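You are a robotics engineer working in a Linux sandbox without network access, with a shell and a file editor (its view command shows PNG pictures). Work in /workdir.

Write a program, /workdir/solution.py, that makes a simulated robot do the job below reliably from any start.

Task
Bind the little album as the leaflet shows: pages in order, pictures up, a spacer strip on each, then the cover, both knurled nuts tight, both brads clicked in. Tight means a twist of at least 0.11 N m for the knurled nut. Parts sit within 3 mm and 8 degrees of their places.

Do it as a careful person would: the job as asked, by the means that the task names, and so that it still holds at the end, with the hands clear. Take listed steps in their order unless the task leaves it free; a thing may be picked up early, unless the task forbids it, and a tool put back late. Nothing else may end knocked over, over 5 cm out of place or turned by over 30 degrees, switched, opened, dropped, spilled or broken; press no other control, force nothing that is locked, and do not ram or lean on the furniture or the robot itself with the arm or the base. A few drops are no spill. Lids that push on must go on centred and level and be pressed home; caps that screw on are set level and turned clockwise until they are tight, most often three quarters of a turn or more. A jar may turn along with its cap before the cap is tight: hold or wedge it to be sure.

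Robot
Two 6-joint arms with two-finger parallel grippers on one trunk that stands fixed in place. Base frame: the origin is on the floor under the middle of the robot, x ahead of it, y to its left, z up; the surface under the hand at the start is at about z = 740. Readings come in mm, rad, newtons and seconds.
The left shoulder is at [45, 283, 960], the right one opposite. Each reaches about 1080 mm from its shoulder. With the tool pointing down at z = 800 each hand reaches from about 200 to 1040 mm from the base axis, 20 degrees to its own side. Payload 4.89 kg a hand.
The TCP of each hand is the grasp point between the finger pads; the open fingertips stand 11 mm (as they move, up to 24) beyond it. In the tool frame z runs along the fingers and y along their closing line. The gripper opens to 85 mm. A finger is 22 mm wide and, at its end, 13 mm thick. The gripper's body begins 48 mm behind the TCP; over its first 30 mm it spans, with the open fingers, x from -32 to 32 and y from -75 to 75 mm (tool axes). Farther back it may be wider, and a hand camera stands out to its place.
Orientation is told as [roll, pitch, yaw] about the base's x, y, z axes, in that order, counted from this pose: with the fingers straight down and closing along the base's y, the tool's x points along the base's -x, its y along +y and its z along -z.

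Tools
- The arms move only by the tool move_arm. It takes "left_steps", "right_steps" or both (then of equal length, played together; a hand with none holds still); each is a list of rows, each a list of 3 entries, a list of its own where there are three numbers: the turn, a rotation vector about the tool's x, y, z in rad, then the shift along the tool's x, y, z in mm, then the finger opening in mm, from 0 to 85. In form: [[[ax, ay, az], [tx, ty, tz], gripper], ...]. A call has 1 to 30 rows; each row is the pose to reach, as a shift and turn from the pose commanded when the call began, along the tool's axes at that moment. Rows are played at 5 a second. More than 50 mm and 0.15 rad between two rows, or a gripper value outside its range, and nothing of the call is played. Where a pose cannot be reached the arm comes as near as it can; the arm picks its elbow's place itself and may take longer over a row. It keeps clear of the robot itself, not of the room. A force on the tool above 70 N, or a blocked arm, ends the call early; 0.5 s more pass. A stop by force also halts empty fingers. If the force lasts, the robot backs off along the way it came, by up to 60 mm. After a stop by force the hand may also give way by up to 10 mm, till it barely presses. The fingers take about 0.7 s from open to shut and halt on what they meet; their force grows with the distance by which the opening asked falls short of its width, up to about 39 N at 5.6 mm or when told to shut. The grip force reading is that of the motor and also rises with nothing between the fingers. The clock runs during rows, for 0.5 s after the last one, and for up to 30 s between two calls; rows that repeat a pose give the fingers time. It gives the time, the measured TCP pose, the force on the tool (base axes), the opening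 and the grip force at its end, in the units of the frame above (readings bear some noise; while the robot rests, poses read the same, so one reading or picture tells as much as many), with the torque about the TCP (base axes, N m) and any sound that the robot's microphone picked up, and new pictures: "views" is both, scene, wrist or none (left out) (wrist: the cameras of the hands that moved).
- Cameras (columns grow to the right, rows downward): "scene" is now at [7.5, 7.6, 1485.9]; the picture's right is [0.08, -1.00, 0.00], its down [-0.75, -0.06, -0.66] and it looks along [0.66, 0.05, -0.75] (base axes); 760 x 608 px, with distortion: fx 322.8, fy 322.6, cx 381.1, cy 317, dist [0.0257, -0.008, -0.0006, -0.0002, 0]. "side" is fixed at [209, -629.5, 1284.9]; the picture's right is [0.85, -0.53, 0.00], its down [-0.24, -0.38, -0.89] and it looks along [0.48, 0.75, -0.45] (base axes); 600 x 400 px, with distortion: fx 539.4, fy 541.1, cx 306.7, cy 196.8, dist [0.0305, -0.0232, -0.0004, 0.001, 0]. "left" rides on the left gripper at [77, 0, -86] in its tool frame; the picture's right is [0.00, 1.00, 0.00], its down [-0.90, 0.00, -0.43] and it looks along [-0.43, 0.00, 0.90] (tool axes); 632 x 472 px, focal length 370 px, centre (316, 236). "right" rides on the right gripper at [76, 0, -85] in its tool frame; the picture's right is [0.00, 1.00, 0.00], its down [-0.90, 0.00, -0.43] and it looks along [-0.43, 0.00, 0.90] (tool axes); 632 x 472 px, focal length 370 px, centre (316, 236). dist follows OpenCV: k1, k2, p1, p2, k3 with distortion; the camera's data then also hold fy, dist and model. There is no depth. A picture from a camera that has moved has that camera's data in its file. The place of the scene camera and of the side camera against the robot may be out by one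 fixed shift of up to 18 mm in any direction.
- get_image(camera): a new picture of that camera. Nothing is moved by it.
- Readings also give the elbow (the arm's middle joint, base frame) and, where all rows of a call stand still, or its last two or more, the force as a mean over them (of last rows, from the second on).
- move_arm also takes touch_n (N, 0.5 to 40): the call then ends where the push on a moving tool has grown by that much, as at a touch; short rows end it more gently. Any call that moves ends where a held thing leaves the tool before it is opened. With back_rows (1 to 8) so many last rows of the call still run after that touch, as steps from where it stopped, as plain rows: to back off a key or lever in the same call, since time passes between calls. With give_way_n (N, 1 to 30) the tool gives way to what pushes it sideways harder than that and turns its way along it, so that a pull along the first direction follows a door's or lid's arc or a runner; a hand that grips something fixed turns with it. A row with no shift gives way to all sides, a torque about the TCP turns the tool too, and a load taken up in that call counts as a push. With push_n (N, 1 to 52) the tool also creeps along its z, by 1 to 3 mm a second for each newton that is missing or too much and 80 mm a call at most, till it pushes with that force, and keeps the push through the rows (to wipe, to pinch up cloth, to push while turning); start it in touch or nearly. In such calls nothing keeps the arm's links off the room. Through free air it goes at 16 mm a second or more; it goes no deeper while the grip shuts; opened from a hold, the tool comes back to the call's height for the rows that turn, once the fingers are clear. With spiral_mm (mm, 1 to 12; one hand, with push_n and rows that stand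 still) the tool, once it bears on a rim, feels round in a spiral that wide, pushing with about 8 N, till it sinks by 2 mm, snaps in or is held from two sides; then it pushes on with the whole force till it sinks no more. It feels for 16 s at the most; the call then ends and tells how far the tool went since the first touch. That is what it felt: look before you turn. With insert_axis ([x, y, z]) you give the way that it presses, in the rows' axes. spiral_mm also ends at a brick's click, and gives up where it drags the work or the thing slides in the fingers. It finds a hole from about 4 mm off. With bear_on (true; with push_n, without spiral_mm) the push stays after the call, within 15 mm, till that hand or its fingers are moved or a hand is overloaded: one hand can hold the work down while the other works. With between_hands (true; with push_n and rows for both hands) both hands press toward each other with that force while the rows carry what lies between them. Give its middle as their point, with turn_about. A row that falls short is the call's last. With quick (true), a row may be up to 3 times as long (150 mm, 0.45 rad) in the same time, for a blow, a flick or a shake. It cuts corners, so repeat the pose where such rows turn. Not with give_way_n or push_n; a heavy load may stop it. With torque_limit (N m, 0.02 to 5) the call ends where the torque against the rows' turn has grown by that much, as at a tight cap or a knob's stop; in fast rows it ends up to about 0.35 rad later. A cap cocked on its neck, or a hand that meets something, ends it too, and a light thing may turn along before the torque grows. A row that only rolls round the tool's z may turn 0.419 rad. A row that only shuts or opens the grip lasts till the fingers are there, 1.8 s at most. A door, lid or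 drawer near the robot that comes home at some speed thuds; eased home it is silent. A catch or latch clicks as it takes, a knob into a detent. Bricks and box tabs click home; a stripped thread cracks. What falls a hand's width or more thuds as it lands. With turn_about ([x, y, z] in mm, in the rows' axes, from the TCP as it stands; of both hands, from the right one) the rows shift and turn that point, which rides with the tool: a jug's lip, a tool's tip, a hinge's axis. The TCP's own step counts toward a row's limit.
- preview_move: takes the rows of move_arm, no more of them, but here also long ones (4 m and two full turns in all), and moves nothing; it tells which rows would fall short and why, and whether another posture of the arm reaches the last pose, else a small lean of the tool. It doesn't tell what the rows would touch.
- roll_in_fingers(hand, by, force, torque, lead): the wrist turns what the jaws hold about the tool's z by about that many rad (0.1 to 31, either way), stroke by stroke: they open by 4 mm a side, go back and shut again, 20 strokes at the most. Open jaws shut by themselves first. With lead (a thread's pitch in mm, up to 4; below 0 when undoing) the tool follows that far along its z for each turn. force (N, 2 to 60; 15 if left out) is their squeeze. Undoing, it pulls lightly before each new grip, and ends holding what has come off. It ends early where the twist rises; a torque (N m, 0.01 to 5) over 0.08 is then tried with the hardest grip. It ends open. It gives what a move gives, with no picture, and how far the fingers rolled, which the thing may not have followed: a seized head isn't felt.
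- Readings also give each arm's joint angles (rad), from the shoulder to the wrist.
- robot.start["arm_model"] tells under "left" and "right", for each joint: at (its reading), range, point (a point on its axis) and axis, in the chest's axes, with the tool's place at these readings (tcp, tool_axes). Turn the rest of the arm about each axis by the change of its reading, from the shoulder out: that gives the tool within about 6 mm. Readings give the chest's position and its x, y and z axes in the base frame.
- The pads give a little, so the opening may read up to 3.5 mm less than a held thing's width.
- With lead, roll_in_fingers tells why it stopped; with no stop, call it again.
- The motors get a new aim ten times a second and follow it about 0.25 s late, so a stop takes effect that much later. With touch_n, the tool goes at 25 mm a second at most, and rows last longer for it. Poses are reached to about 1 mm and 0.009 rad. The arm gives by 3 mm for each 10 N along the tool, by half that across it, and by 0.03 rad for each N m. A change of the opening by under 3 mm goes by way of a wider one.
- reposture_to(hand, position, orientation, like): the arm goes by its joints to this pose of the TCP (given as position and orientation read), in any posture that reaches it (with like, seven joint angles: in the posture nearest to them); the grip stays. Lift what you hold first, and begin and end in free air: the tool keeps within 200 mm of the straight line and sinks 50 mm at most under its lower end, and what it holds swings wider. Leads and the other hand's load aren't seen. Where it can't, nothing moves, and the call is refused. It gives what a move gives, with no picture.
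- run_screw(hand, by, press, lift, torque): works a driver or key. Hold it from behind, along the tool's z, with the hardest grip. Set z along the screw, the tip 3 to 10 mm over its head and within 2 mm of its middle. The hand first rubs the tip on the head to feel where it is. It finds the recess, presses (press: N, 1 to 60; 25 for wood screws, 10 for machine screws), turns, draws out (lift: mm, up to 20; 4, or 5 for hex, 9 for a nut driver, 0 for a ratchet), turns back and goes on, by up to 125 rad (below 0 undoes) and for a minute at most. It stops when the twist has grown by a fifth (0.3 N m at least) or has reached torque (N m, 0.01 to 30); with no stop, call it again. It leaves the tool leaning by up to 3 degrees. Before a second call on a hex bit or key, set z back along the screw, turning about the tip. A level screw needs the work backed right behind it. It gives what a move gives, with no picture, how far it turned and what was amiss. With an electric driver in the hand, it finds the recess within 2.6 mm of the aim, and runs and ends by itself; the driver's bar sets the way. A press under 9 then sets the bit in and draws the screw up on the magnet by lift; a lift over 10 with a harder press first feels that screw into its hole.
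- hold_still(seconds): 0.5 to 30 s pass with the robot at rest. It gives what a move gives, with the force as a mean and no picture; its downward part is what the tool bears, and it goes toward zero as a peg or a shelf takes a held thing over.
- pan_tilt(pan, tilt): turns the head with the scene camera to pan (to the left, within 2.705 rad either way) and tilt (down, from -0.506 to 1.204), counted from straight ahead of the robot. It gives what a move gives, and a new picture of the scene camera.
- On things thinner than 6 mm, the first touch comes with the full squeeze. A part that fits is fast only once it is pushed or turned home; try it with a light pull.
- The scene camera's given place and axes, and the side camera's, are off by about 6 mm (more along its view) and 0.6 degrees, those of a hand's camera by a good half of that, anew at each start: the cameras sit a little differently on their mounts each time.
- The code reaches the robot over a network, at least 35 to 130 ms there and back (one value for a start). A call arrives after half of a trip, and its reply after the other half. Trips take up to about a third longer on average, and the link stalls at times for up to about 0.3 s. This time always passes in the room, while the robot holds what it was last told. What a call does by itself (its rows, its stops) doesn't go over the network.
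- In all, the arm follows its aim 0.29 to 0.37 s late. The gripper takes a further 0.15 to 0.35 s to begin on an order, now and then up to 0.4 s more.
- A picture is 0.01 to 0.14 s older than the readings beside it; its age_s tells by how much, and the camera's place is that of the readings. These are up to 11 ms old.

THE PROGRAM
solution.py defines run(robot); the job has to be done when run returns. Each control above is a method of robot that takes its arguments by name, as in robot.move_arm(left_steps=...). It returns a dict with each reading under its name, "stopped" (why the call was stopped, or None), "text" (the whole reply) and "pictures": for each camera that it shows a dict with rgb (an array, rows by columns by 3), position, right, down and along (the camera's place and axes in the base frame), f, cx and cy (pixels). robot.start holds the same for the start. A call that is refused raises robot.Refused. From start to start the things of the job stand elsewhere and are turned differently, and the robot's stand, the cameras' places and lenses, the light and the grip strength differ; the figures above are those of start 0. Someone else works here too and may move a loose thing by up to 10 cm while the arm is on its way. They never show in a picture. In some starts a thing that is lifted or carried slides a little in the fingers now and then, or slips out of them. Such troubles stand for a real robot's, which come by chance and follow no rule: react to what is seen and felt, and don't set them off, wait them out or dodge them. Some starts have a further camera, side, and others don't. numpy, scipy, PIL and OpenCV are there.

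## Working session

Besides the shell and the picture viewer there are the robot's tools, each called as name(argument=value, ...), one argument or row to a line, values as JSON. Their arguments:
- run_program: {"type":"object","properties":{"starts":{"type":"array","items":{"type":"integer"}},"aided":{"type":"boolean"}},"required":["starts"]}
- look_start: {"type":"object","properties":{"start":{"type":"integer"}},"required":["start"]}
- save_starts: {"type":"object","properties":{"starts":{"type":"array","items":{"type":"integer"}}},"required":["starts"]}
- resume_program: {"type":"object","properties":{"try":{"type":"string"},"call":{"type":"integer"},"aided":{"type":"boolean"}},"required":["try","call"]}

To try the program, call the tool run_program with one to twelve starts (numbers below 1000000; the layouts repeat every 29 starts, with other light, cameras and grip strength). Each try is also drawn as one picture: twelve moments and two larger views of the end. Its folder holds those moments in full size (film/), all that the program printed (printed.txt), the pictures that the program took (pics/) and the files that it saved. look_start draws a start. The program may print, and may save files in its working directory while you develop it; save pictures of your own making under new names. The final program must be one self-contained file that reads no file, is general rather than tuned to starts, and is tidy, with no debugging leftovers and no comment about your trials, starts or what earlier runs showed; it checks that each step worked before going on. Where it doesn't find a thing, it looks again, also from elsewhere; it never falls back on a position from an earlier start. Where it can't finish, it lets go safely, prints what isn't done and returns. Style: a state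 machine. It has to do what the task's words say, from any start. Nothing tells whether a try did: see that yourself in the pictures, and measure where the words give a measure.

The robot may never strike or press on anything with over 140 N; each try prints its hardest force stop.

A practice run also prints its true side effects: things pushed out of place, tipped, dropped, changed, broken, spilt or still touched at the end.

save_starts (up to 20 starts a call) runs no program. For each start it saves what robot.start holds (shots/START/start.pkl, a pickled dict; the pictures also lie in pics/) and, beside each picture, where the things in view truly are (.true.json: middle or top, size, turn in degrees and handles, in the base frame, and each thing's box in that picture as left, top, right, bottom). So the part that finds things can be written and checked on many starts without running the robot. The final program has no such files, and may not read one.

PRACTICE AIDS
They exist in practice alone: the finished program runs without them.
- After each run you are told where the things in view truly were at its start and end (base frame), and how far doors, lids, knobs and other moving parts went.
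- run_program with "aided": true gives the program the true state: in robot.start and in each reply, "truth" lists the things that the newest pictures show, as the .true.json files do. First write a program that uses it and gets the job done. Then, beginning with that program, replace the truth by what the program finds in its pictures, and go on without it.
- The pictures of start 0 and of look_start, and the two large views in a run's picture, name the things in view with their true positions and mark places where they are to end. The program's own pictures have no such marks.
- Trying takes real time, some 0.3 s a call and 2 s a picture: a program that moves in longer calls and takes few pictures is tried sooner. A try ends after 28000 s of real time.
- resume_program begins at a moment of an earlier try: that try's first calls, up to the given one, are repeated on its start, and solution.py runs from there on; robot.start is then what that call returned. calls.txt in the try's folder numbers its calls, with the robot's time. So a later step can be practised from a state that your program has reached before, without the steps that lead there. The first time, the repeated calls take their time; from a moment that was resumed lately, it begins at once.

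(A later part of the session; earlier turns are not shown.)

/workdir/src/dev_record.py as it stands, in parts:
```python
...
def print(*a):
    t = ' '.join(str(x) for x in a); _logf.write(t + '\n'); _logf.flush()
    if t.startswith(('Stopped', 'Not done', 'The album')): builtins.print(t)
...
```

```bash
cd /workdir && sed -n '/^FIND daisy/,$p' runs/017_start74/log.txt | cut -c1-230 | head -90
```

```text
FIND daisy brad #387
   #387 t954 r n13 g28 {'views': 'wrist'} [538.3, -240.9, 838.8] [0.005, -0.003, -0.011] w 28.0 0.0 F [-0.2, 0.6, 0.1] Tz 0.0 
   #388 t956 r n4 g28 {'views': 'wrist'} [537.2, -350.9, 836.9] [0.002, -0.004, -0.008] w 28.0 0.1 F [0.1, -0.6, 0.0] Tz 0.03 
 * seen daisy brad at [-173.82 -345.53   10.  ] yaw 0.31 tilt 0.00 level True agr 0.90
PLAN daisy brad #389
 * plan right at [-173.82 -345.53   31.26] ang [-0.21  0.    0.  ] w 19.0 open 31.0 cost 0.4 -> seat [-14. -41.  51.] yaw 1.05 tilt 0.00
PICK daisy brad #389
   #389 t959 r n3 g31 {'views': 'wrist'} [500.1, -294.7, 805.5] [-0.002, -0.002, -0.22] w 31.0 0.1 F [0.1, -0.9, 0.6] Tz 0.0 
 * before [ 0.01 -0.21  0.  ] 0.000 0.890
   #390 t960 r n2 g31  [501.3, -294.9, 808.5] [-0.002, 0.0, -0.22] w 31.0 0.1 F [0.2, -0.1, 0.0] Tz 0.03 
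   #391 t963 r n10 g31 {'touch_n': 3} [502.8, -295.8, 782.1] [-0.002, 0.0, -0.22] w 31.0 0.0 F [0.5, -0.1, 0.3] Tz 0.01 
FIND daisy brad #392
   #392 t964 r n1 g28  [502.8, -295.8, 795.0] [-0.002, 0.0, -0.22] w 27.9 0.2 F [0.8, -0.7, -0.1] Tz 0.02 
   #393 t966 r n4 g28 {'views': 'wrist'} [536.9, -241.8, 845.1] [0.0, 0.0, -0.009] w 27.9 0.0 F [-0.5, 0.3, 0.3] Tz 0.05 
   #394 t967 r n4 g28 {'views': 'wrist'} [538.3, -350.0, 848.8] [0.002, -0.002, -0.009] w 27.9 0.0 F [-0.1, 0.2, -0.2] Tz 0.02 
 * seen daisy brad at [-173.89 -345.67   10.  ] yaw 0.32 tilt 0.00 level True agr 0.88
PLAN daisy brad #395
 * plan right at [-173.89 -345.67   31.26] ang [0.84 0.   0.  ] w 19.0 open 31.0 cost 0.5 -> seat [-14. -41.  51.] yaw 0.00 tilt 0.00
PICK daisy brad #395
   #395 t972 r n8 g31 {'views': 'wrist'} [501.3, -295.9, 808.8] [-0.004, 0.002, 0.836] w 30.7 0.1 F [0.7, 0.3, 0.5] Tz 0.02 
 * before [ 0.13 -0.35  0.  ] 0.000 0.930
   #396 t973 r n2 g31  [501.4, -294.7, 808.0] [-0.004, 0.001, 0.834] w 30.7 0.2 F [-0.5, -0.3, 0.1] Tz 0.07 
   #397 t976 r n10 g31 {'touch_n': 3} [501.5, -293.9, 779.5] [-0.004, 0.001, 0.834] w 30.7 0.1 F [-0.1, 0.2, -0.3] Tz 0.03 
   #398 t977 r n2 g31  [500.6, -294.9, 779.9] [0.003, -0.003, 0.835] w 30.7 0.1 F [0.2, -0.7, -0.3] Tz 0.03 
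   #399 t978 r n2 g31  [501.5, -294.7, 780.7] [0.003, -0.003, 0.835] w 30.7 0.0 F [-0.7, -0.5, 0.3] Tz 0.03 
   #400 t980 r n1 g11  [501.5, -294.7, 780.7] [0.004, -0.003, 0.826] w 18.0 32.4 F [-0.1, -0.2, -0.2] Tz 0.02 
CARRY daisy brad #401
   #401 t981 r n2 g11  [501.4, -294.7, 803.1] [0.004, -0.003, 0.826] w 18.0 32.3 F [-0.3, 0.2, -1.1] Tz -0.01 
   #402 t984 r n10 g11 {'views': 'wrist'} [663.2, 7.5, 846.5] [0.006, 0.0, 0.517] w 18.0 32.7 F [1.3, 0.3, 0.9] Tz 0.01 
 * in hand [ 0.22 -0.11  0.  ] 0.000 0.891 572.215 561.412
   #403 t985 r n2 g11  [664.3, 8.8, 845.7] [-0.004, 0.003, 0.517] w 18.0 32.7 F [-0.1, 0.3, -0.4] Tz -0.01 
CLICK daisy brad #404
   #404 t988 r n9 g11 {'touch_n': 4} [664.9, 9.3, 822.3] [-0.002, 0.003, 0.517] w 18.0 33.2 F [-0.6, -1.5, 1.3] Tz -0.01 ['heard: snap', 'stopped in row 9 (right hand): the force on the tool changed by as much as was asked; the co
 * brad True 0.601
   #405 t989 r n1 g27  [664.9, 9.3, 822.4] [-0.002, 0.003, 0.517] w 27.3 0.0 F [-0.2, -0.2, -0.6] Tz 0.04 
CHECK daisy brad #406
   #406 t991 r n2 g0  [665.5, 10.1, 840.0] [-0.007, -0.005, 0.517] w 0.2 25.4 F [0.0, 0.5, -0.3] Tz 0.01 
   #407 t994 r n9 g0  [663.6, 8.8, 845.7] [0.0, 0.004, 1.559] w 0.2 25.4 F [-0.3, 0.1, -0.3] Tz -0.03 
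   #408 t996 r n6 g0 {'touch_n': 3} [664.0, 8.9, 830.1] [0.0, 0.004, 1.557] w 0.2 22.9 F [-0.2, 0.2, 0.5] Tz 0.0 ['stopped in row 6 (right hand): the force on the tool changed by as much as was asked; the commanded pose now l']
   #409 t997 r n1 g28  [664.0, 9.0, 838.9] [0.0, 0.004, 1.557] w 27.9 0.1 F [0.2, 0.1, -0.3] Tz 0.04 
   #410 t999 r n4 g28 {'views': 'wrist'} [663.7, 40.1, 907.5] [0.0, 0.004, 1.557] w 27.9 0.0 F [0.3, -0.2, -0.3] Tz -0.02 
 * board [ 0.39 -0.16 -0.   -0.05] 132 0.978
 * check daisy brad -0.200 [0.83 0.63] 0.000 0.897
NEXT_STEP daisy brad #411
FIND daisy brad #411
   #411 t1002 r n13 g28 {'views': 'wrist'} [574.7, -128.8, 849.3] [-0.002, 0.002, -0.009] w 27.9 0.0 F [-0.7, 0.1, 0.8] Tz 0.0 
   #412 t1004 r n4 g28 {'views': 'wrist'} [570.5, -239.1, 849.4] [-0.002, 0.002, -0.009] w 27.9 0.0 F [0.9, -0.1, 0.6] Tz 0.02 
 * seen daisy brad at [-138.56 -233.93    9.46] yaw -1.10 tilt 0.55 level False agr 0.81
PLAN daisy brad #413
 * plan right at [-147.6  -235.68   31.83] ang [-0.54  0.07 -0.38] w 19.0 open 31.0 cost 4.7 -> seat [-14.  41.  51.] yaw -1.05 tilt 0.00
PICK daisy brad #413
   #413 t1007 r n7 g31 {'views': 'wrist'} [528.3, -186.0, 808.8] [0.269, -0.284, -0.592] w 30.8 0.1 F [0.2, -0.1, 0.6] Tz 0.02 
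 * before [-1.04 -0.11  0.  ] 0.000 0.880
   #414 t1010 r n10 g31 {'touch_n': 3} [528.1, -185.9, 780.6] [0.267, -0.283, -0.59] w 30.8 0.1 F [-0.3, 0.3, 0.3] Tz 0.03 
   #415 t1012 r n1 g11  [528.1, -185.9, 780.7] [0.267, -0.283, -0.59] w 17.8 32.9 F [0.4, -0.1, 0.4] Tz 0.02 
CARRY daisy brad #416
   #416 t1013 r n2 g11  [528.3, -186.2, 802.9] [0.267, -0.283, -0.59] w 17.8 32.9 F [-0.6, 0.3, -0.1] Tz 0.0 
   #417 t1016 r n9 g11 {'views': 'wrist'} [668.3, 87.8, 846.2] [-0.002, 0.202, -0.533] w 17.8 32.9 F [-0.3, 0.2, 0.0] Tz 0.02 
 * in hand [ 0.59 -0.12  0.  ] 0.000 0.906 465.047 409.871
   #418 t1017 r n2 g11  [669.5, 87.6, 846.2] [-0.002, 0.201, -0.533] w 17.8 33.0 F [0.2, 0.1, 0.8] Tz 0.0 
   #419 t1018 r n2 g11  [668.3, 87.8, 847.3] [-0.002, 0.201, -0.533] w 17.8 32.8 F [0.2, 0.3, -0.1] Tz -0.03 
CLICK daisy brad #420
   #420 t1020 r n9 g11 {'touch_n': 4} [669.0, 88.2, 824.4] [-0.003, 0.201, -0.533] w 17.8 32.6 F [1.9, 0.5, 2.4] Tz 0.03 ['heard: snap']
 * brad True 0.743
   #421 t1022 r n1 g27  [668.1, 88.4, 823.2] [-0.003, 0.201, -0.533] w 27.0 0.0 F [0.4, -0.2, 0.4] Tz 0.03 
CHECK daisy brad #422
   #422 t1023 r n2 g0  [667.9, 88.2, 842.5] [-0.003, 0.201, -0.533] w 0.0 25.8 F [0.0, 0.2, -0.9] Tz 0.0 
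   #423 t1026 r n10 g0  [664.9, 90.8, 845.6] [0.002, -0.002, -1.578] w 0.0 25.3 F [-0.1, 0.0, 1.1] Tz 0.0 
   #424 t1028 r n6 g0 {'touch_n': 3} [664.0, 90.8, 829.8] [0.002, -0.002, -1.576] w 0.0 25.1 F [0.7, -0.3, 1.0] Tz -0.06 ['stopped in row 6 (right hand): the force on the tool changed by as much as was asked; the commanded pose no
   #425 t1030 r n1 g28  [664.0, 90.9, 838.3] [0.002, -0.002, -1.576] w 28.0 0.1 F [0.0, 0.3, -0.7] Tz -0.02 
   #426 t1031 r n4 g28 {'views': 'wrist'} [663.7, 56.9, 907.8] [0.002, -0.002, -1.576] w 28.0 0.0 F [0.4, -0.8, -1.0] Tz 0.03 
 * board [-0.09 -0.56 -0.   -0.09] 101 1.000
 * check daisy brad -0.500 [0.16 0.43] 0.000 0.878
NEXT_STEP daisy brad #427
FINISH daisy brad #427
   #427 t1036 r n14 g28  [473.5, -387.6, 968.1] [-0.004, 0.002, -0.009] w 28.0 0.0 F [0.3, 0.4, 0.1] Tz -0.01 
The album is bound.
cpu 72.708057091
```

```bash
cd /workdir && cat > dev/brief.py <<'EOF'
# one line per step of a run: the states it went through, with what is worth noting
import sys,re
for run in sys.argv[1:]:
    print('==',run); line=''; 
    AB=dict(FIND='F',PLAN='',PICK='P',CARRY='C',STACK='St',CHECK='K',SET_ASIDE='ASIDE',DRAG='DRAG',SURVEY='SURVEY',THREAD='Th',TIGHTEN='Ti',CLICK='Cl',LOCATE_BOARD='LOC',CALIBRATE='CAL',FINISH='FIN',GIVE_UP='GIVEUP')
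    for l in open('/workdir/runs/'+run+'/log.txt'):
        w=l.split()
        if not w: continue
        if w[0]=='NEXT_STEP': print(line); line=w[-1]+' '
        elif w[0] in AB:
            if not line.split()[1:] and len(w)>2: line+=w[1][:6]+': '
            line+=AB[w[0]]+' ' if AB[w[0]] else ''
        elif l.startswith('   #'):
            if 'spiral_mm' in l: line+='@'
            if 'left the tool' in l: line+='LOST'+w[0]+' '
            m=re.search(r"heard: ([a-z ,]+)",l)
            if m: line+='<'+m.group(1)+w[0]+'> '
            if 'fell short' in l or 'falls short' in l or 'could not' in l: line+='SHORT'+w[0]+' '
        elif l.startswith(' * check'): line+='(%s) '%re.sub(r'\s+',' ',l.split(' ',5)[5].strip())
        elif l.startswith(' * board'):
            v=[float(x) for x in re.search(r'\[(.*)\]',l).group(1).split()]
            if abs(v[0])+abs(v[1])>0.9: line+='B%.1f,%.1f '%(v[0],v[1])
        elif l.startswith(' * seen') and 'False' in l: line+='~%s '%re.search(r'tilt (\S+)',l).group(1)
        elif l.startswith(('Stopped','Traceback','The album','cpu')): line+=l.strip()+' '
    print(line)
EOF
python dev/brief.py 017_start65 017_start81 017_start58 017_start66 017_start79 017_start74 | cut -c1-330
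```

```text
== 017_start65
LOC CAL 
#18 red: F SURVEY F P C St K (-0.000 [ 0.56 -0.19] -0.007 0.957) 
#44 spacer: F P C St @K (-0.100 [ 0.74 -0.32] 0.012 0.995) 
#63 yellow: F P C St @K (-0.200 [0.12 1.28] -0.006 0.972) 
#83 spacer: F P C St @K (-0.200 [-1.41 0.34] -0.002 0.993) 
#103 blue: F P C St @K B-0.2,-0.7 (-0.500 [1.38 0.46] -0.001 0.937) 
#122 spacer: F P C St K (-0.500 [ 1.55 -0.19] -0.007 0.992) 
#142 green: F P C St K (-0.800 [0.66 0.18] -0.005 0.959) 
#161 spacer: F P C St @K B-0.7,0.6 (-0.800 [-0.68 1.4 ] 0.010 0.992) 
#181 purple: F P C St K (-0.900 [-0.54 0.18] -0.001 0.943) 
#198 spacer: F P C St @@K B0.6,-1.7 (-1.000 [ 1.58 -0.74] -0.007 0.990) 
#219 front: F P C St @K (-0.100 [-0.64 0.85] 0.007 0.929) 
#239 knurle: F SURVEY F P C Th Ti K (0.100 [ 0.21 -0.24] 0.000 0.995) 
#306 knurle: F P C Th Ti K (0.400 [0.19 1.98] 0.000 0.999) 
#362 daisy: F P C Cl <snap#373> K (3.800 [-0.85 -0.76] 0.000 0.890) F P C <pop#388> Cl <snap#391> K (3.800 [ 0.49 -0.89] 0.000 0.896) F P C <pop#408> Cl <snap#410> K (3.600 [ 0.31 -0.89] 0.000 0.877) F P C <pop#426> Cl <snap#429> K (3.700 [-1.03 -0.95] 0.000 0.889) F P C <pop#444> Cl @<snap#447> K <pop#449> (2.600 [-3.91 -1.09] 
== 017_start81
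LOC CAL 
#18 red: F SURVEY F P C St K (-0.100 [1.79 0.27] 0.001 0.958) 
#44 spacer: F P C St K (0.000 [ 0.68 -0.86] -0.010 0.990) 
#63 yellow: F P C St K (-0.200 [1. 0.5] 0.006 0.969) 
#80 spacer: F P C St K (-0.500 [1.15 0.24] -0.002 0.992) 
#98 blue: F P C St K (-0.300 [-0.11 -1.3 ] 0.006 0.938) 
#114 spacer: F P C St @K (-0.500 [-0.33 -0.24] -0.001 0.994) 
#131 green: F P C St @K (-0.600 [-0.35 -1. ] 0.003 0.953) 
#151 spacer: F P C St K (-0.800 [ 0.86 -0.36] -0.004 0.992) 
#169 purple: F P C St K (-1.000 [0.93 0.4 ] 0.003 0.939) 
#186 spacer: F P C St K (-1.200 [ 0.73 -0.83] -0.003 0.991) 
#202 front: F P C St K (-0.200 [0.92 0.15] 0.009 0.920) 
#219 knurle: F SURVEY F P F P C Th @Ti K (12.300 [ 0.62 -6.17] 0.000 0.987) F ~0.09 P ASIDE F F P C Th Ti F ~0.33 F SURVEY F F ~0.36 F SURVEY F ~0.38 F F SURVEY F ~0.36 F F SURVEY Stopped in SURVEY: no knurled nut was found GIVEUP cpu 79.166843163 
== 017_start58
LOC CAL 
#18 red: F SURVEY F P C St @K (-0.100 [-0.14 1.24] -0.014 0.959) 
#47 spacer: F P ASIDE F P C St @K (0.100 [-0.78 0.3 ] -0.008 0.990) 
#80 yellow: F P C St K (-0.300 [0.65 0.23] -0.007 0.972) 
#99 spacer: F P C St @K (-0.500 [-1.49 -2.22] 0.010 0.993) 
#118 blue: F P C St @K B-1.0,0.5 (-0.600 [-0.31 0.73] 0.026 0.931) 
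#138 spacer: F P C St K B-0.4,-0.6 (-0.600 [0.23 0.09] 0.012 0.994) 
#154 green: F P C St K (-0.700 [ 0.91 -0.12] -0.001 0.954) 
#173 spacer: F ~0.69 DRAG F ~1.08 DRAG F ~0.91 DRAG F ~1.06 P ASIDE F ~1.56 P ASIDE F P C St K (-0.900 [0.14 0.74] 0.005 0.991) 
#234 purple: F P C St @K B-0.6,-0.3 (-1.100 [-1.07 -1.7 ] -0.002 0.943) 
#253 spacer: F DRAG F P C St @K B-0.6,-0.5 (-1.000 [-0.72 -0.25] 0.008 0.990) 
#278 front: F P C St @K B-1.0,-0.2 (-0.400 [-0.62 1.92] -0.004 0.919) 
#299 knurle: F SURVEY F P C Th @Ti K (1.000 [2.35 0.88] 0.000 0.997) 
#366 knurle: F P C Th Ti F ~0.64 F SURVEY F ~0.38 F SURVEY F ~0.47 F SURVEY F ~0.55 F SURVEY F ~0.19 F SURVEY Stopped in SURVEY: no knurled nut was found GIVEUP cpu 99.75942728199999 
== 017_start66
LOC CAL 
#18 red: F SURVEY F P C St @K B-2.4,-0.2 (-0.400 [0.86 1.71] -0.017 0.963) 
#45 spacer: F ~0.57 P ASIDE F ~1.57 P ASIDE F ~1.57 P ASIDE F ~1.57 P ASIDE F P C St @K (-0.300 [0.54 0.2 ] -0.011 0.991) 
#120 yellow: F P C St K (-0.400 [0.77 2.1 ] -0.001 0.975) 
#137 spacer: F P ASIDE F P C St @K B-0.6,1.0 (-0.600 [0.68 0.4 ] -0.003 0.990) 
#171 blue: F P C St @K (-0.800 [1.61 0.89] -0.003 0.937) 
#188 spacer: F P ASIDE F P C St @K B-2.1,0.6 (-0.700 [1.68 1.7 ] 0.001 0.990) 
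#220 green: F P C LOST#230 K (-2.400 [ 5.74 12.92] 0.093 0.000) F ~0.46 F SURVEY F ~0.45 F SURVEY F ~0.45 F SURVEY F ~0.46 F SURVEY F ~0.45 F SURVEY Stopped in SURVEY: no green page was found GIVEUP cpu 104.15210792399999 
== 017_start79
LOC CAL 
#18 red: F SURVEY F P C St K (-0.300 [-0.61 0.23] 0.001 0.960) 
#45 spacer: F P C St @K (-0.200 [ 1.53 -0.8 ] 0.001 0.989) 
#65 yellow: F P C St @K (-0.200 [ 1.73 -1.06] -0.005 0.975) 
#84 spacer: F P C St @K (-0.300 [1.07 1.05] 0.002 0.993) 
#105 blue: F P C St K (-0.700 [ 1.86 -0.02] 0.002 0.937) 
#123 spacer: F P C St @K B0.1,-2.1 (-0.700 [ 0.18 -0.23] 0.001 0.993) 
#142 green: F P C St @K B-1.6,-0.3 (-0.700 [0.12 1.11] 0.018 0.956) 
#162 spacer: F P C St K (-0.700 [-0.19 0.55] 0.014 0.992) 
#180 purple: F P C LOST#189 K (-1.000 [-9.83 7.95] 0.055 0.629) F P F P C St K (-0.900 [-0.63 0.21] 0.000 0.950) 
#224 spacer: F P C St K (-0.800 [ 0.67 -0.26] 0.005 0.991) 
#242 front: F P C St K (11.500 [ 12.87 -10.57] 0.220 0.476) F F F SURVEY F LOST#272 <thud#272> ~0.26 K (-3.300 [ 5.98 -5.96] 0.113 0.000) F F ~0.26 P ASIDE LOST#294 K (-3.000 [ 2.56 20.11] 0.266 0.015) F P ASIDE F P C St K (0.000 [1.36 0.63] 0.009 0.936) 
#332 knurle: F SURVEY F P C Th Ti K (0.200 [ 0.35 -0.18] 0.000 0.989) 
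#395 knurle: F P C Th Ti K (0.100 [-0.27 1.29] 0.000 0.995) 
#454 daisy: F P C Cl @@ASIDE F P C Cl @@ASIDE F P C Cl @@ASIDE F P C Cl @@ASIDE F P C Cl @@ASIDE F P C Cl @@ASIDE F P C Cl @@ASIDE F ~0.55 P C Cl @@ASIDE F P C Cl @@ASIDE F P C Cl @@ASIDE F P C Cl @@ASIDE F P C Cl @@ASIDE F P C Cl @@ASIDE F P C Cl @@ASIDE F Stopped in PLAN: the daisy brad could not be put in its place GIVEUP cpu
== 017_start74
LOC CAL 
#18 red: F SURVEY F P C St @K B-3.1,0.3 (-0.000 [ 1.09 -0.56] -0.004 0.964) 
#47 spacer: F P C St K (-0.100 [-0.76 0.3 ] -0.001 0.994) 
#67 yellow: F P C St @K (0.200 [1.4 1.31] -0.008 0.975) 
#86 spacer: F P C St @K B-0.4,-1.9 (-0.300 [ 0.16 -0.46] -0.004 0.993) 
#106 blue: F P C St K (-0.500 [0.62 0.47] 0.006 0.950) 
#125 spacer: F P C St @K B-0.1,-1.1 (-0.600 [0.64 0.07] -0.021 0.994) 
#143 green: F P C St @K B-1.8,-0.8 (-0.600 [-0.45 1.61] -0.013 0.969) 
#162 spacer: F P C St @K B0.4,-2.7 (-0.800 [1.57 1.49] 0.004 0.985) 
#181 purple: F P C St @K (-0.700 [-0.93 0.68] 0.001 0.957) 
#201 spacer: F P ASIDE F P C St K (-1.000 [ 0.26 -0.52] -0.004 0.991) 
#230 front: F P C St K (0.000 [0.24 0.61] 0.002 0.937) 
#249 knurle: F SURVEY F P C Th Ti K (0.100 [ 0.28 -0.28] 0.000 0.980) 
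#312 knurle: F P F P C Th @Ti K (0.200 [ 0.7 -0.33] 0.000 0.974) 
#387 daisy: F P F P C Cl <snap#404> K (-0.200 [0.83 0.63] 0.000 0.897) 
#411 daisy: F ~0.55 P C Cl <snap#420> K (-0.500 [0.16 0.43] 0.000 0.878) 
#427 daisy: FIN The album is bound. cpu 72.708057091 
```

```bash
cd /workdir && sed -n '/^FIND green page #220/,/^SURVEY/p' runs/017_start66/log.txt | cut -c1-230; sed -n '/^FIND spacer strip #45/,/^CARRY/p' runs/017_start66/log.txt | grep -v "views\|^FIND\|^PLAN\|^PICK\|before" | cut -c1-200; python dev/rec.py runs/017_start66 4 0.7 - 48 49 58 59 60 61 70 71 236 237 238 239
```

```text
FIND green page #220
   #220 t542 l n11 g28 {'views': 'wrist'} [636.3, 430.0, 882.3] [-0.005, -0.005, 1.569] w 27.8 0.0 F [-0.6, -0.4, -0.2] Tz -0.01 
   #221 t544 l n4 g28 {'views': 'wrist'} [746.9, 430.5, 884.0] [-0.002, 0.002, 1.569] w 27.8 0.1 F [0.3, -1.0, 0.7] Tz -0.04 
 * seen green page at [-134.03  294.67   10.6 ] yaw 0.00 tilt 0.00 level True agr 0.97
PLAN green page #222
 * plan left at [-134.03  294.67   27.12] ang [1.57 0.   0.  ] w 56.0 open 68.0 cost 0.4 -> seat [ 0.   0.  28.1] yaw 0.00 tilt 0.00
PICK green page #222
   #222 t546 l n4 g68 {'views': 'wrist'} [695.6, 401.3, 802.5] [-0.003, 0.002, 1.569] w 67.8 0.0 F [0.3, -0.8, 0.4] Tz -0.02 
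 * before [-0.08 -0.03  0.  ] -0.001 0.973
   #223 t548 l n2 g68  [694.5, 401.9, 804.5] [-0.003, 0.002, 1.569] w 67.8 0.1 F [-0.2, 1.6, -0.8] Tz 0.02 
   #224 t550 l n10 g68 {'touch_n': 3} [695.4, 401.8, 777.4] [-0.003, 0.002, 1.569] w 67.8 0.1 F [-0.3, 0.9, 0.9] Tz 0.0 
   #225 t551 l n2 g68  [694.3, 401.5, 777.4] [-0.003, 0.002, 1.569] w 67.8 0.0 F [-1.0, 0.2, -1.0] Tz -0.01 
   #226 t552 l n2 g68  [694.5, 401.7, 775.3] [-0.003, 0.002, 1.569] w 67.8 0.0 F [0.6, -1.4, 0.5] Tz 0.02 
   #227 t554 l n2 g68  [694.7, 401.4, 776.6] [-0.002, -0.007, 1.569] w 67.8 0.1 F [0.2, -0.4, 0.4] Tz -0.01 
   #228 t555 l n1 g48  [694.6, 401.4, 776.6] [-0.002, -0.007, 1.569] w 55.9 39.5 F [-0.7, 0.0, 1.1] Tz 0.0 
CARRY green page #229
   #229 t556 l n2 g48  [694.9, 401.3, 793.1] [-0.002, -0.007, 1.569] w 55.9 39.8 F [-0.5, 0.4, -0.8] Tz 0.0 
   #230 t558 l n10 g48 {'views': 'wrist'} [781.2, 213.4, 829.9] [0.003, -0.004, 1.567] w 46.0 0.1 F [0.1, -0.3, -0.6] Tz -0.02 ['stopped in row 8 (left hand): the held thing left the tool; the commanded pose is now the measured on
   #231 t559 l n1 g64  [780.6, 216.0, 829.7] [0.003, -0.007, 1.568] w 63.9 0.1 F [0.0, 0.1, -0.3] Tz -0.04 
CHECK green page #232
   #232 t562 l n5 g0  [852.6, 108.2, 844.1] [-0.005, 0.0, 1.571] w 0.0 33.7 F [0.0, 0.1, 0.1] Tz 0.02 
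   #233 t565 l n15 g0 {'touch_n': 3} [851.6, 108.6, 800.7] [-0.005, 0.0, 1.571] w 0.0 33.3 F [-0.1, -0.4, 0.1] Tz -0.04 
   #234 t567 l n1 g28  [851.4, 108.7, 813.7] [-0.005, 0.0, 1.571] w 28.0 0.3 F [-0.9, -0.2, -0.6] Tz -0.02 
   #235 t569 l n4 g28 {'views': 'wrist'} [826.9, 137.2, 891.4] [-0.005, 0.0, 1.571] w 28.0 0.1 F [-1.1, -0.1, 1.0] Tz -0.04 
 * board [-0.32  0.25 -0.   -0.04] 100 1.000
 * check green page -2.400 [ 5.74 12.92] 0.093 0.000
FIND green page #236
   #236 t575 l n25 g28 {'views': 'wrist'} [835.1, 184.4, 874.6] [-0.002, -0.002, -1.571] w 28.0 0.0 F [0.7, -0.4, -0.3] Tz -0.02 
   #237 t577 l n4 g28 {'views': 'wrist'} [722.7, 185.0, 876.1] [0.0, -0.002, -1.571] w 28.0 0.0 F [-0.8, -0.2, -0.4] Tz 0.0 
 * seen green page at [-60.57 132.97  13.59] yaw -0.00 tilt 0.46 level False agr 0.89
PLAN green page #238
FIND green page #238
SURVEY green page #238
   #45 t148 l n13 g28  [632.1, 546.4, 967.5] [-0.003, 0.0, 0.002] w 27.9 0.1 F [-1.1, 0.2, 0.5] Tz -0.04 
 * seen spacer strip at [  96.96 -124.72    6.95] yaw 3.05 tilt 0.57 level False agr 0.98
 * plan right at [  94.85 -146.69   26.75] ang [ 1.47  0.35 -0.03] w 15.6 open 27.6 cost 6.2 -> ASIDE [-90.   -50.     7.22] yaw 2.51 tilt 0.57
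   #49 t157 r n2 g28  [926.5, -40.7, 803.2] [0.005, -0.349, 1.478] w 27.9 0.0 F [0.6, -0.2, 0.3] Tz -0.02 
   #50 t160 r n10 g28 {'touch_n': 3} [927.6, -41.5, 775.1] [0.003, -0.351, 1.48] w 27.9 0.0 F [-0.1, -0.1, -0.1] Tz 0.01 ['stopped in row 10 (right hand): the force on the tool changed by as much as w
   #51 t161 r n2 g28  [926.7, -41.8, 774.9] [0.005, -0.349, 1.48] w 27.9 0.0 F [0.2, -0.2, 0.1] Tz -0.03 
   #52 t162 r n2 g28  [925.3, -40.9, 775.8] [-0.007, -0.344, 1.484] w 27.9 0.1 F [0.6, 0.3, -0.2] Tz 0.01 
   #53 t163 r n2 g28  [927.0, -40.9, 775.8] [0.0, -0.349, 1.473] w 27.9 0.0 F [0.1, 0.8, 0.0] Tz 0.03 
   #54 t165 r n1 g0  [927.0, -40.9, 775.8] [0.0, -0.347, 1.473] w 3.9 41.2 F [-0.5, 0.4, -0.3] Tz 0.01 
SET_ASIDE spacer strip #55
   #55 t166 r n3 g0  [927.5, -42.0, 808.7] [0.0, -0.347, 1.473] w 3.9 40.8 F [-0.1, 0.2, 0.0] Tz 0.01 
   #56 t169 r n10 g0  [727.4, 36.7, 791.8] [-0.003, -0.354, 0.948] w 3.9 40.9 F [0.3, 0.2, 0.3] Tz -0.01 
   #57 t170 r n4 g0  [727.7, 37.0, 795.2] [-0.447, -0.351, 0.942] w 3.9 41.0 F [-0.2, -0.1, 0.1] Tz 0.0 
   #58 t172 r n5 g0 {'touch_n': 2.5} [727.6, 37.5, 780.5] [-0.445, -0.351, 0.942] w 3.9 41.2 F [0.5, 0.4, -0.4] Tz 0.0 
   #59 t173 r n1 g24  [727.7, 37.4, 781.2] [-0.447, -0.351, 0.942] w 23.8 0.0 F [1.4, -0.7, 2.7] Tz 0.0 
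   #60 t174 r n2 g28  [726.5, 36.9, 806.1] [-0.447, -0.351, 0.942] w 27.8 0.1 F [0.6, 0.6, -1.0] Tz 0.01 
 * seen spacer strip at [-80.19 -58.05   9.24] yaw 2.41 tilt 1.57 level False agr 0.94
 * plan right at [-80.28 -58.15  25.65] ang [ 0.83  0.01 -0.01] w 4.1 open 16.1 cost 0.4 -> ASIDE [-90.   -50.     8.38] yaw 2.36 tilt 1.57
   #64 t183 r n2 g16  [751.4, 46.0, 802.2] [0.009, -0.007, 0.839] w 15.5 0.0 F [-0.5, 1.1, 0.3] Tz 0.01 
   #65 t186 r n10 g16 {'touch_n': 3} [752.9, 46.8, 774.0] [0.009, -0.007, 0.839] w 15.5 0.0 F [0.5, 0.6, -0.4] Tz 0.0 
   #66 t186 r n2 g16  [751.4, 46.5, 774.8] [-0.002, -0.009, 0.832] w 15.5 0.0 F [-0.1, -0.6, -0.1] Tz 0.02 
   #67 t188 r n1 g0  [751.4, 46.5, 774.8] [0.0, -0.009, 0.832] w 4.0 40.7 F [0.5, -0.1, -0.1] Tz 0.01 
SET_ASIDE spacer strip #68
   #68 t189 r n2 g0  [750.2, 46.5, 796.9] [0.0, -0.009, 0.832] w 4.0 41.2 F [0.3, -0.3, -0.7] Tz -0.02 
   #69 t190 r n4 g0  [741.1, 55.7, 788.3] [0.005, -0.001, 0.796] w 4.0 41.0 F [-1.1, 0.3, -0.2] Tz 0.01 
   #70 t192 r n4 g0  [740.2, 55.3, 792.9] [-0.45, -0.002, 0.796] w 4.0 41.2 F [0.1, 0.4, -0.9] Tz 0.0 
   #71 t194 r n5 g0 {'touch_n': 2.5} [740.9, 56.0, 778.8] [-0.449, -0.002, 0.797] w 4.0 40.8 F [0.8, 0.5, 0.9] Tz -0.01 
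   #72 t195 r n1 g12  [741.0, 55.9, 778.9] [-0.449, -0.002, 0.797] w 12.0 0.1 F [-0.6, 0.3, 0.5] Tz 0.01 
   #73 t197 r n2 g28  [740.4, 55.4, 804.8] [-0.449, -0.002, 0.797] w 27.8 0.0 F [-0.1, 0.0, 1.1] Tz 0.01 
 * seen spacer strip at [-81.73 -57.56   9.28] yaw 2.37 tilt 1.57 level False agr 0.94
 * plan right at [-81.76 -57.59  25.69] ang [ 0.8  0.  -0. ] w 4.1 open 16.1 cost 0.4 -> ASIDE [-90.   -50.     8.38] yaw 2.36 tilt 1.57
   #77 t205 r n2 g16  [749.5, 47.9, 802.5] [0.005, -0.003, 0.806] w 16.0 0.0 F [0.0, -0.5, 0.1] Tz -0.03 
   #78 t207 r n10 g16 {'touch_n': 3} [748.2, 47.8, 774.3] [0.005, -0.003, 0.806] w 16.0 0.1 F [-1.1, -0.1, -0.7] Tz -0.01 
   #79 t208 r n2 g16  [749.3, 47.6, 774.4] [-0.007, -0.005, 0.807] w 16.0 0.1 F [0.0, -0.1, -0.7] Tz 0.0 
   #80 t210 r n1 g0  [749.2, 47.6, 774.4] [-0.007, -0.005, 0.807] w 4.0 41.2 F [-1.2, -0.3, 0.0] Tz -0.02 
SET_ASIDE spacer strip #81
   #81 t211 r n2 g0  [749.4, 46.5, 795.4] [-0.007, -0.005, 0.807] w 4.0 41.2 F [0.3, -0.2, -0.4] Tz -0.01 
   #82 t212 r n4 g0  [741.1, 55.4, 788.7] [-0.002, 0.002, 0.798] w 4.0 41.3 F [-0.4, 0.4, -0.1] Tz 0.04 
   #83 t214 r n4 g0  [740.4, 55.1, 793.2] [-0.452, -0.002, 0.798] w 4.0 40.7 F [-0.2, 1.0, -0.3] Tz -0.02 
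   #84 t215 r n5 g0 {'touch_n': 2.5} [740.7, 54.9, 778.3] [-0.452, -0.002, 0.798] w 4.0 41.3 F [-0.2, 0.0, 0.7] Tz 0.01 
   #85 t217 r n1 g12  [740.7, 54.9, 778.4] [-0.452, -0.002, 0.798] w 12.1 0.1 F [0.0, -0.6, -0.1] Tz 0.01 
   #86 t218 r n2 g28  [740.4, 54.9, 805.1] [-0.452, -0.002, 0.798] w 27.9 0.0 F [0.1, 0.4, 0.4] Tz -0.02 
 * seen spacer strip at [-82.21 -58.46   9.4 ] yaw 2.37 tilt 1.57 level False agr 0.94
 * plan right at [-82.27 -58.52  25.81] ang [ 0.8  0.  -0. ] w 4.1 open 16.1 cost 0.4 -> ASIDE [-90.   -50.     8.38] yaw 2.37 tilt 1.57
   #90 t227 r n2 g16  [748.4, 45.4, 802.2] [-0.002, -0.004, 0.798] w 15.9 0.1 F [0.7, 0.2, -0.4] Tz 0.0 
   #91 t230 r n10 g16 {'touch_n': 3} [748.5, 47.6, 774.5] [-0.002, -0.004, 0.798] w 15.9 0.1 F [-0.8, -0.4, -0.2] Tz 0.0 
   #92 t231 r n2 g16  [748.8, 46.6, 774.8] [0.003, -0.007, 0.805] w 15.9 0.0 F [0.3, -0.3, -0.2] Tz -0.01 
   #93 t232 r n1 g0  [748.8, 45.8, 774.7] [0.003, -0.007, 0.805] w 3.9 41.4 F [-0.2, 0.5, -0.1] Tz -0.02 
SET_ASIDE spacer strip #94
   #94 t233 r n2 g0  [748.9, 45.8, 797.2] [0.003, -0.007, 0.805] w 3.9 41.0 F [-0.6, -0.3, -0.2] Tz 0.0 
   #95 t235 r n4 g0  [741.2, 53.8, 789.2] [-0.004, -0.002, 0.804] w 3.9 41.3 F [-0.1, -0.2, -0.3] Tz 0.01 
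   #96 t236 r n4 g0  [740.8, 55.7, 793.9] [-0.454, 0.0, 0.797] w 3.9 41.0 F [1.0, -1.1, -0.5] Tz -0.02 
   #97 t238 r n6 g0 {'touch_n': 2.5} [741.9, 56.0, 779.2] [-0.452, 0.0, 0.798] w 3.9 40.4 F [0.8, 0.1, 0.4] Tz 0.0 
   #98 t239 r n1 g12  [741.9, 56.0, 779.3] [-0.452, 0.0, 0.798] w 11.9 0.1 F [-0.4, 0.3, -0.7] Tz 0.01 
   #99 t241 r n2 g28  [741.7, 56.1, 805.6] [-0.452, 0.0, 0.798] w 28.1 0.1 F [0.7, -0.2, 0.0] Tz 0.0 
 * seen spacer strip at [-88.09 -49.37   2.  ] yaw 2.38 tilt 0.00 level True agr 0.98
 * plan left at [-88.09 -49.37  24.5 ] ang [0.81 0.   0.  ] w 16.0 open 28.0 cost 2.3 -> seat [20.   0.  10.5] yaw 3.14 tilt 0.00
   #102 t249 r n12 g28  [634.0, -335.5, 967.9] [0.002, 0.002, 0.002] w 28.1 0.2 F [-0.8, -0.4, -0.7] Tz -0.01 
   #104 t256 l n2 g28  [742.7, 55.6, 801.2] [0.0, 0.002, 0.81] w 27.9 0.1 F [0.0, -0.2, -0.1] Tz 0.0 
   #105 t259 l n10 g28 {'touch_n': 3} [743.0, 56.6, 772.5] [0.0, 0.002, 0.81] w 27.9 0.1 F [0.7, 0.5, 2.4] Tz -0.04 
   #106 t260 l n2 g28  [742.9, 56.6, 772.6] [0.0, 0.001, 0.801] w 27.9 0.1 F [0.7, -0.1, 1.7] Tz -0.01 
   #107 t261 l n2 g28  [742.2, 55.5, 773.5] [0.0, 0.001, 0.801] w 27.9 0.0 F [0.9, -0.6, 0.8] Tz -0.01 
   #108 t262 l n1 g8  [742.2, 55.5, 773.6] [0.0, 0.002, 0.81] w 16.1 31.5 F [-0.4, -1.6, 0.1] Tz 0.02 
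CARRY spacer strip #109
```

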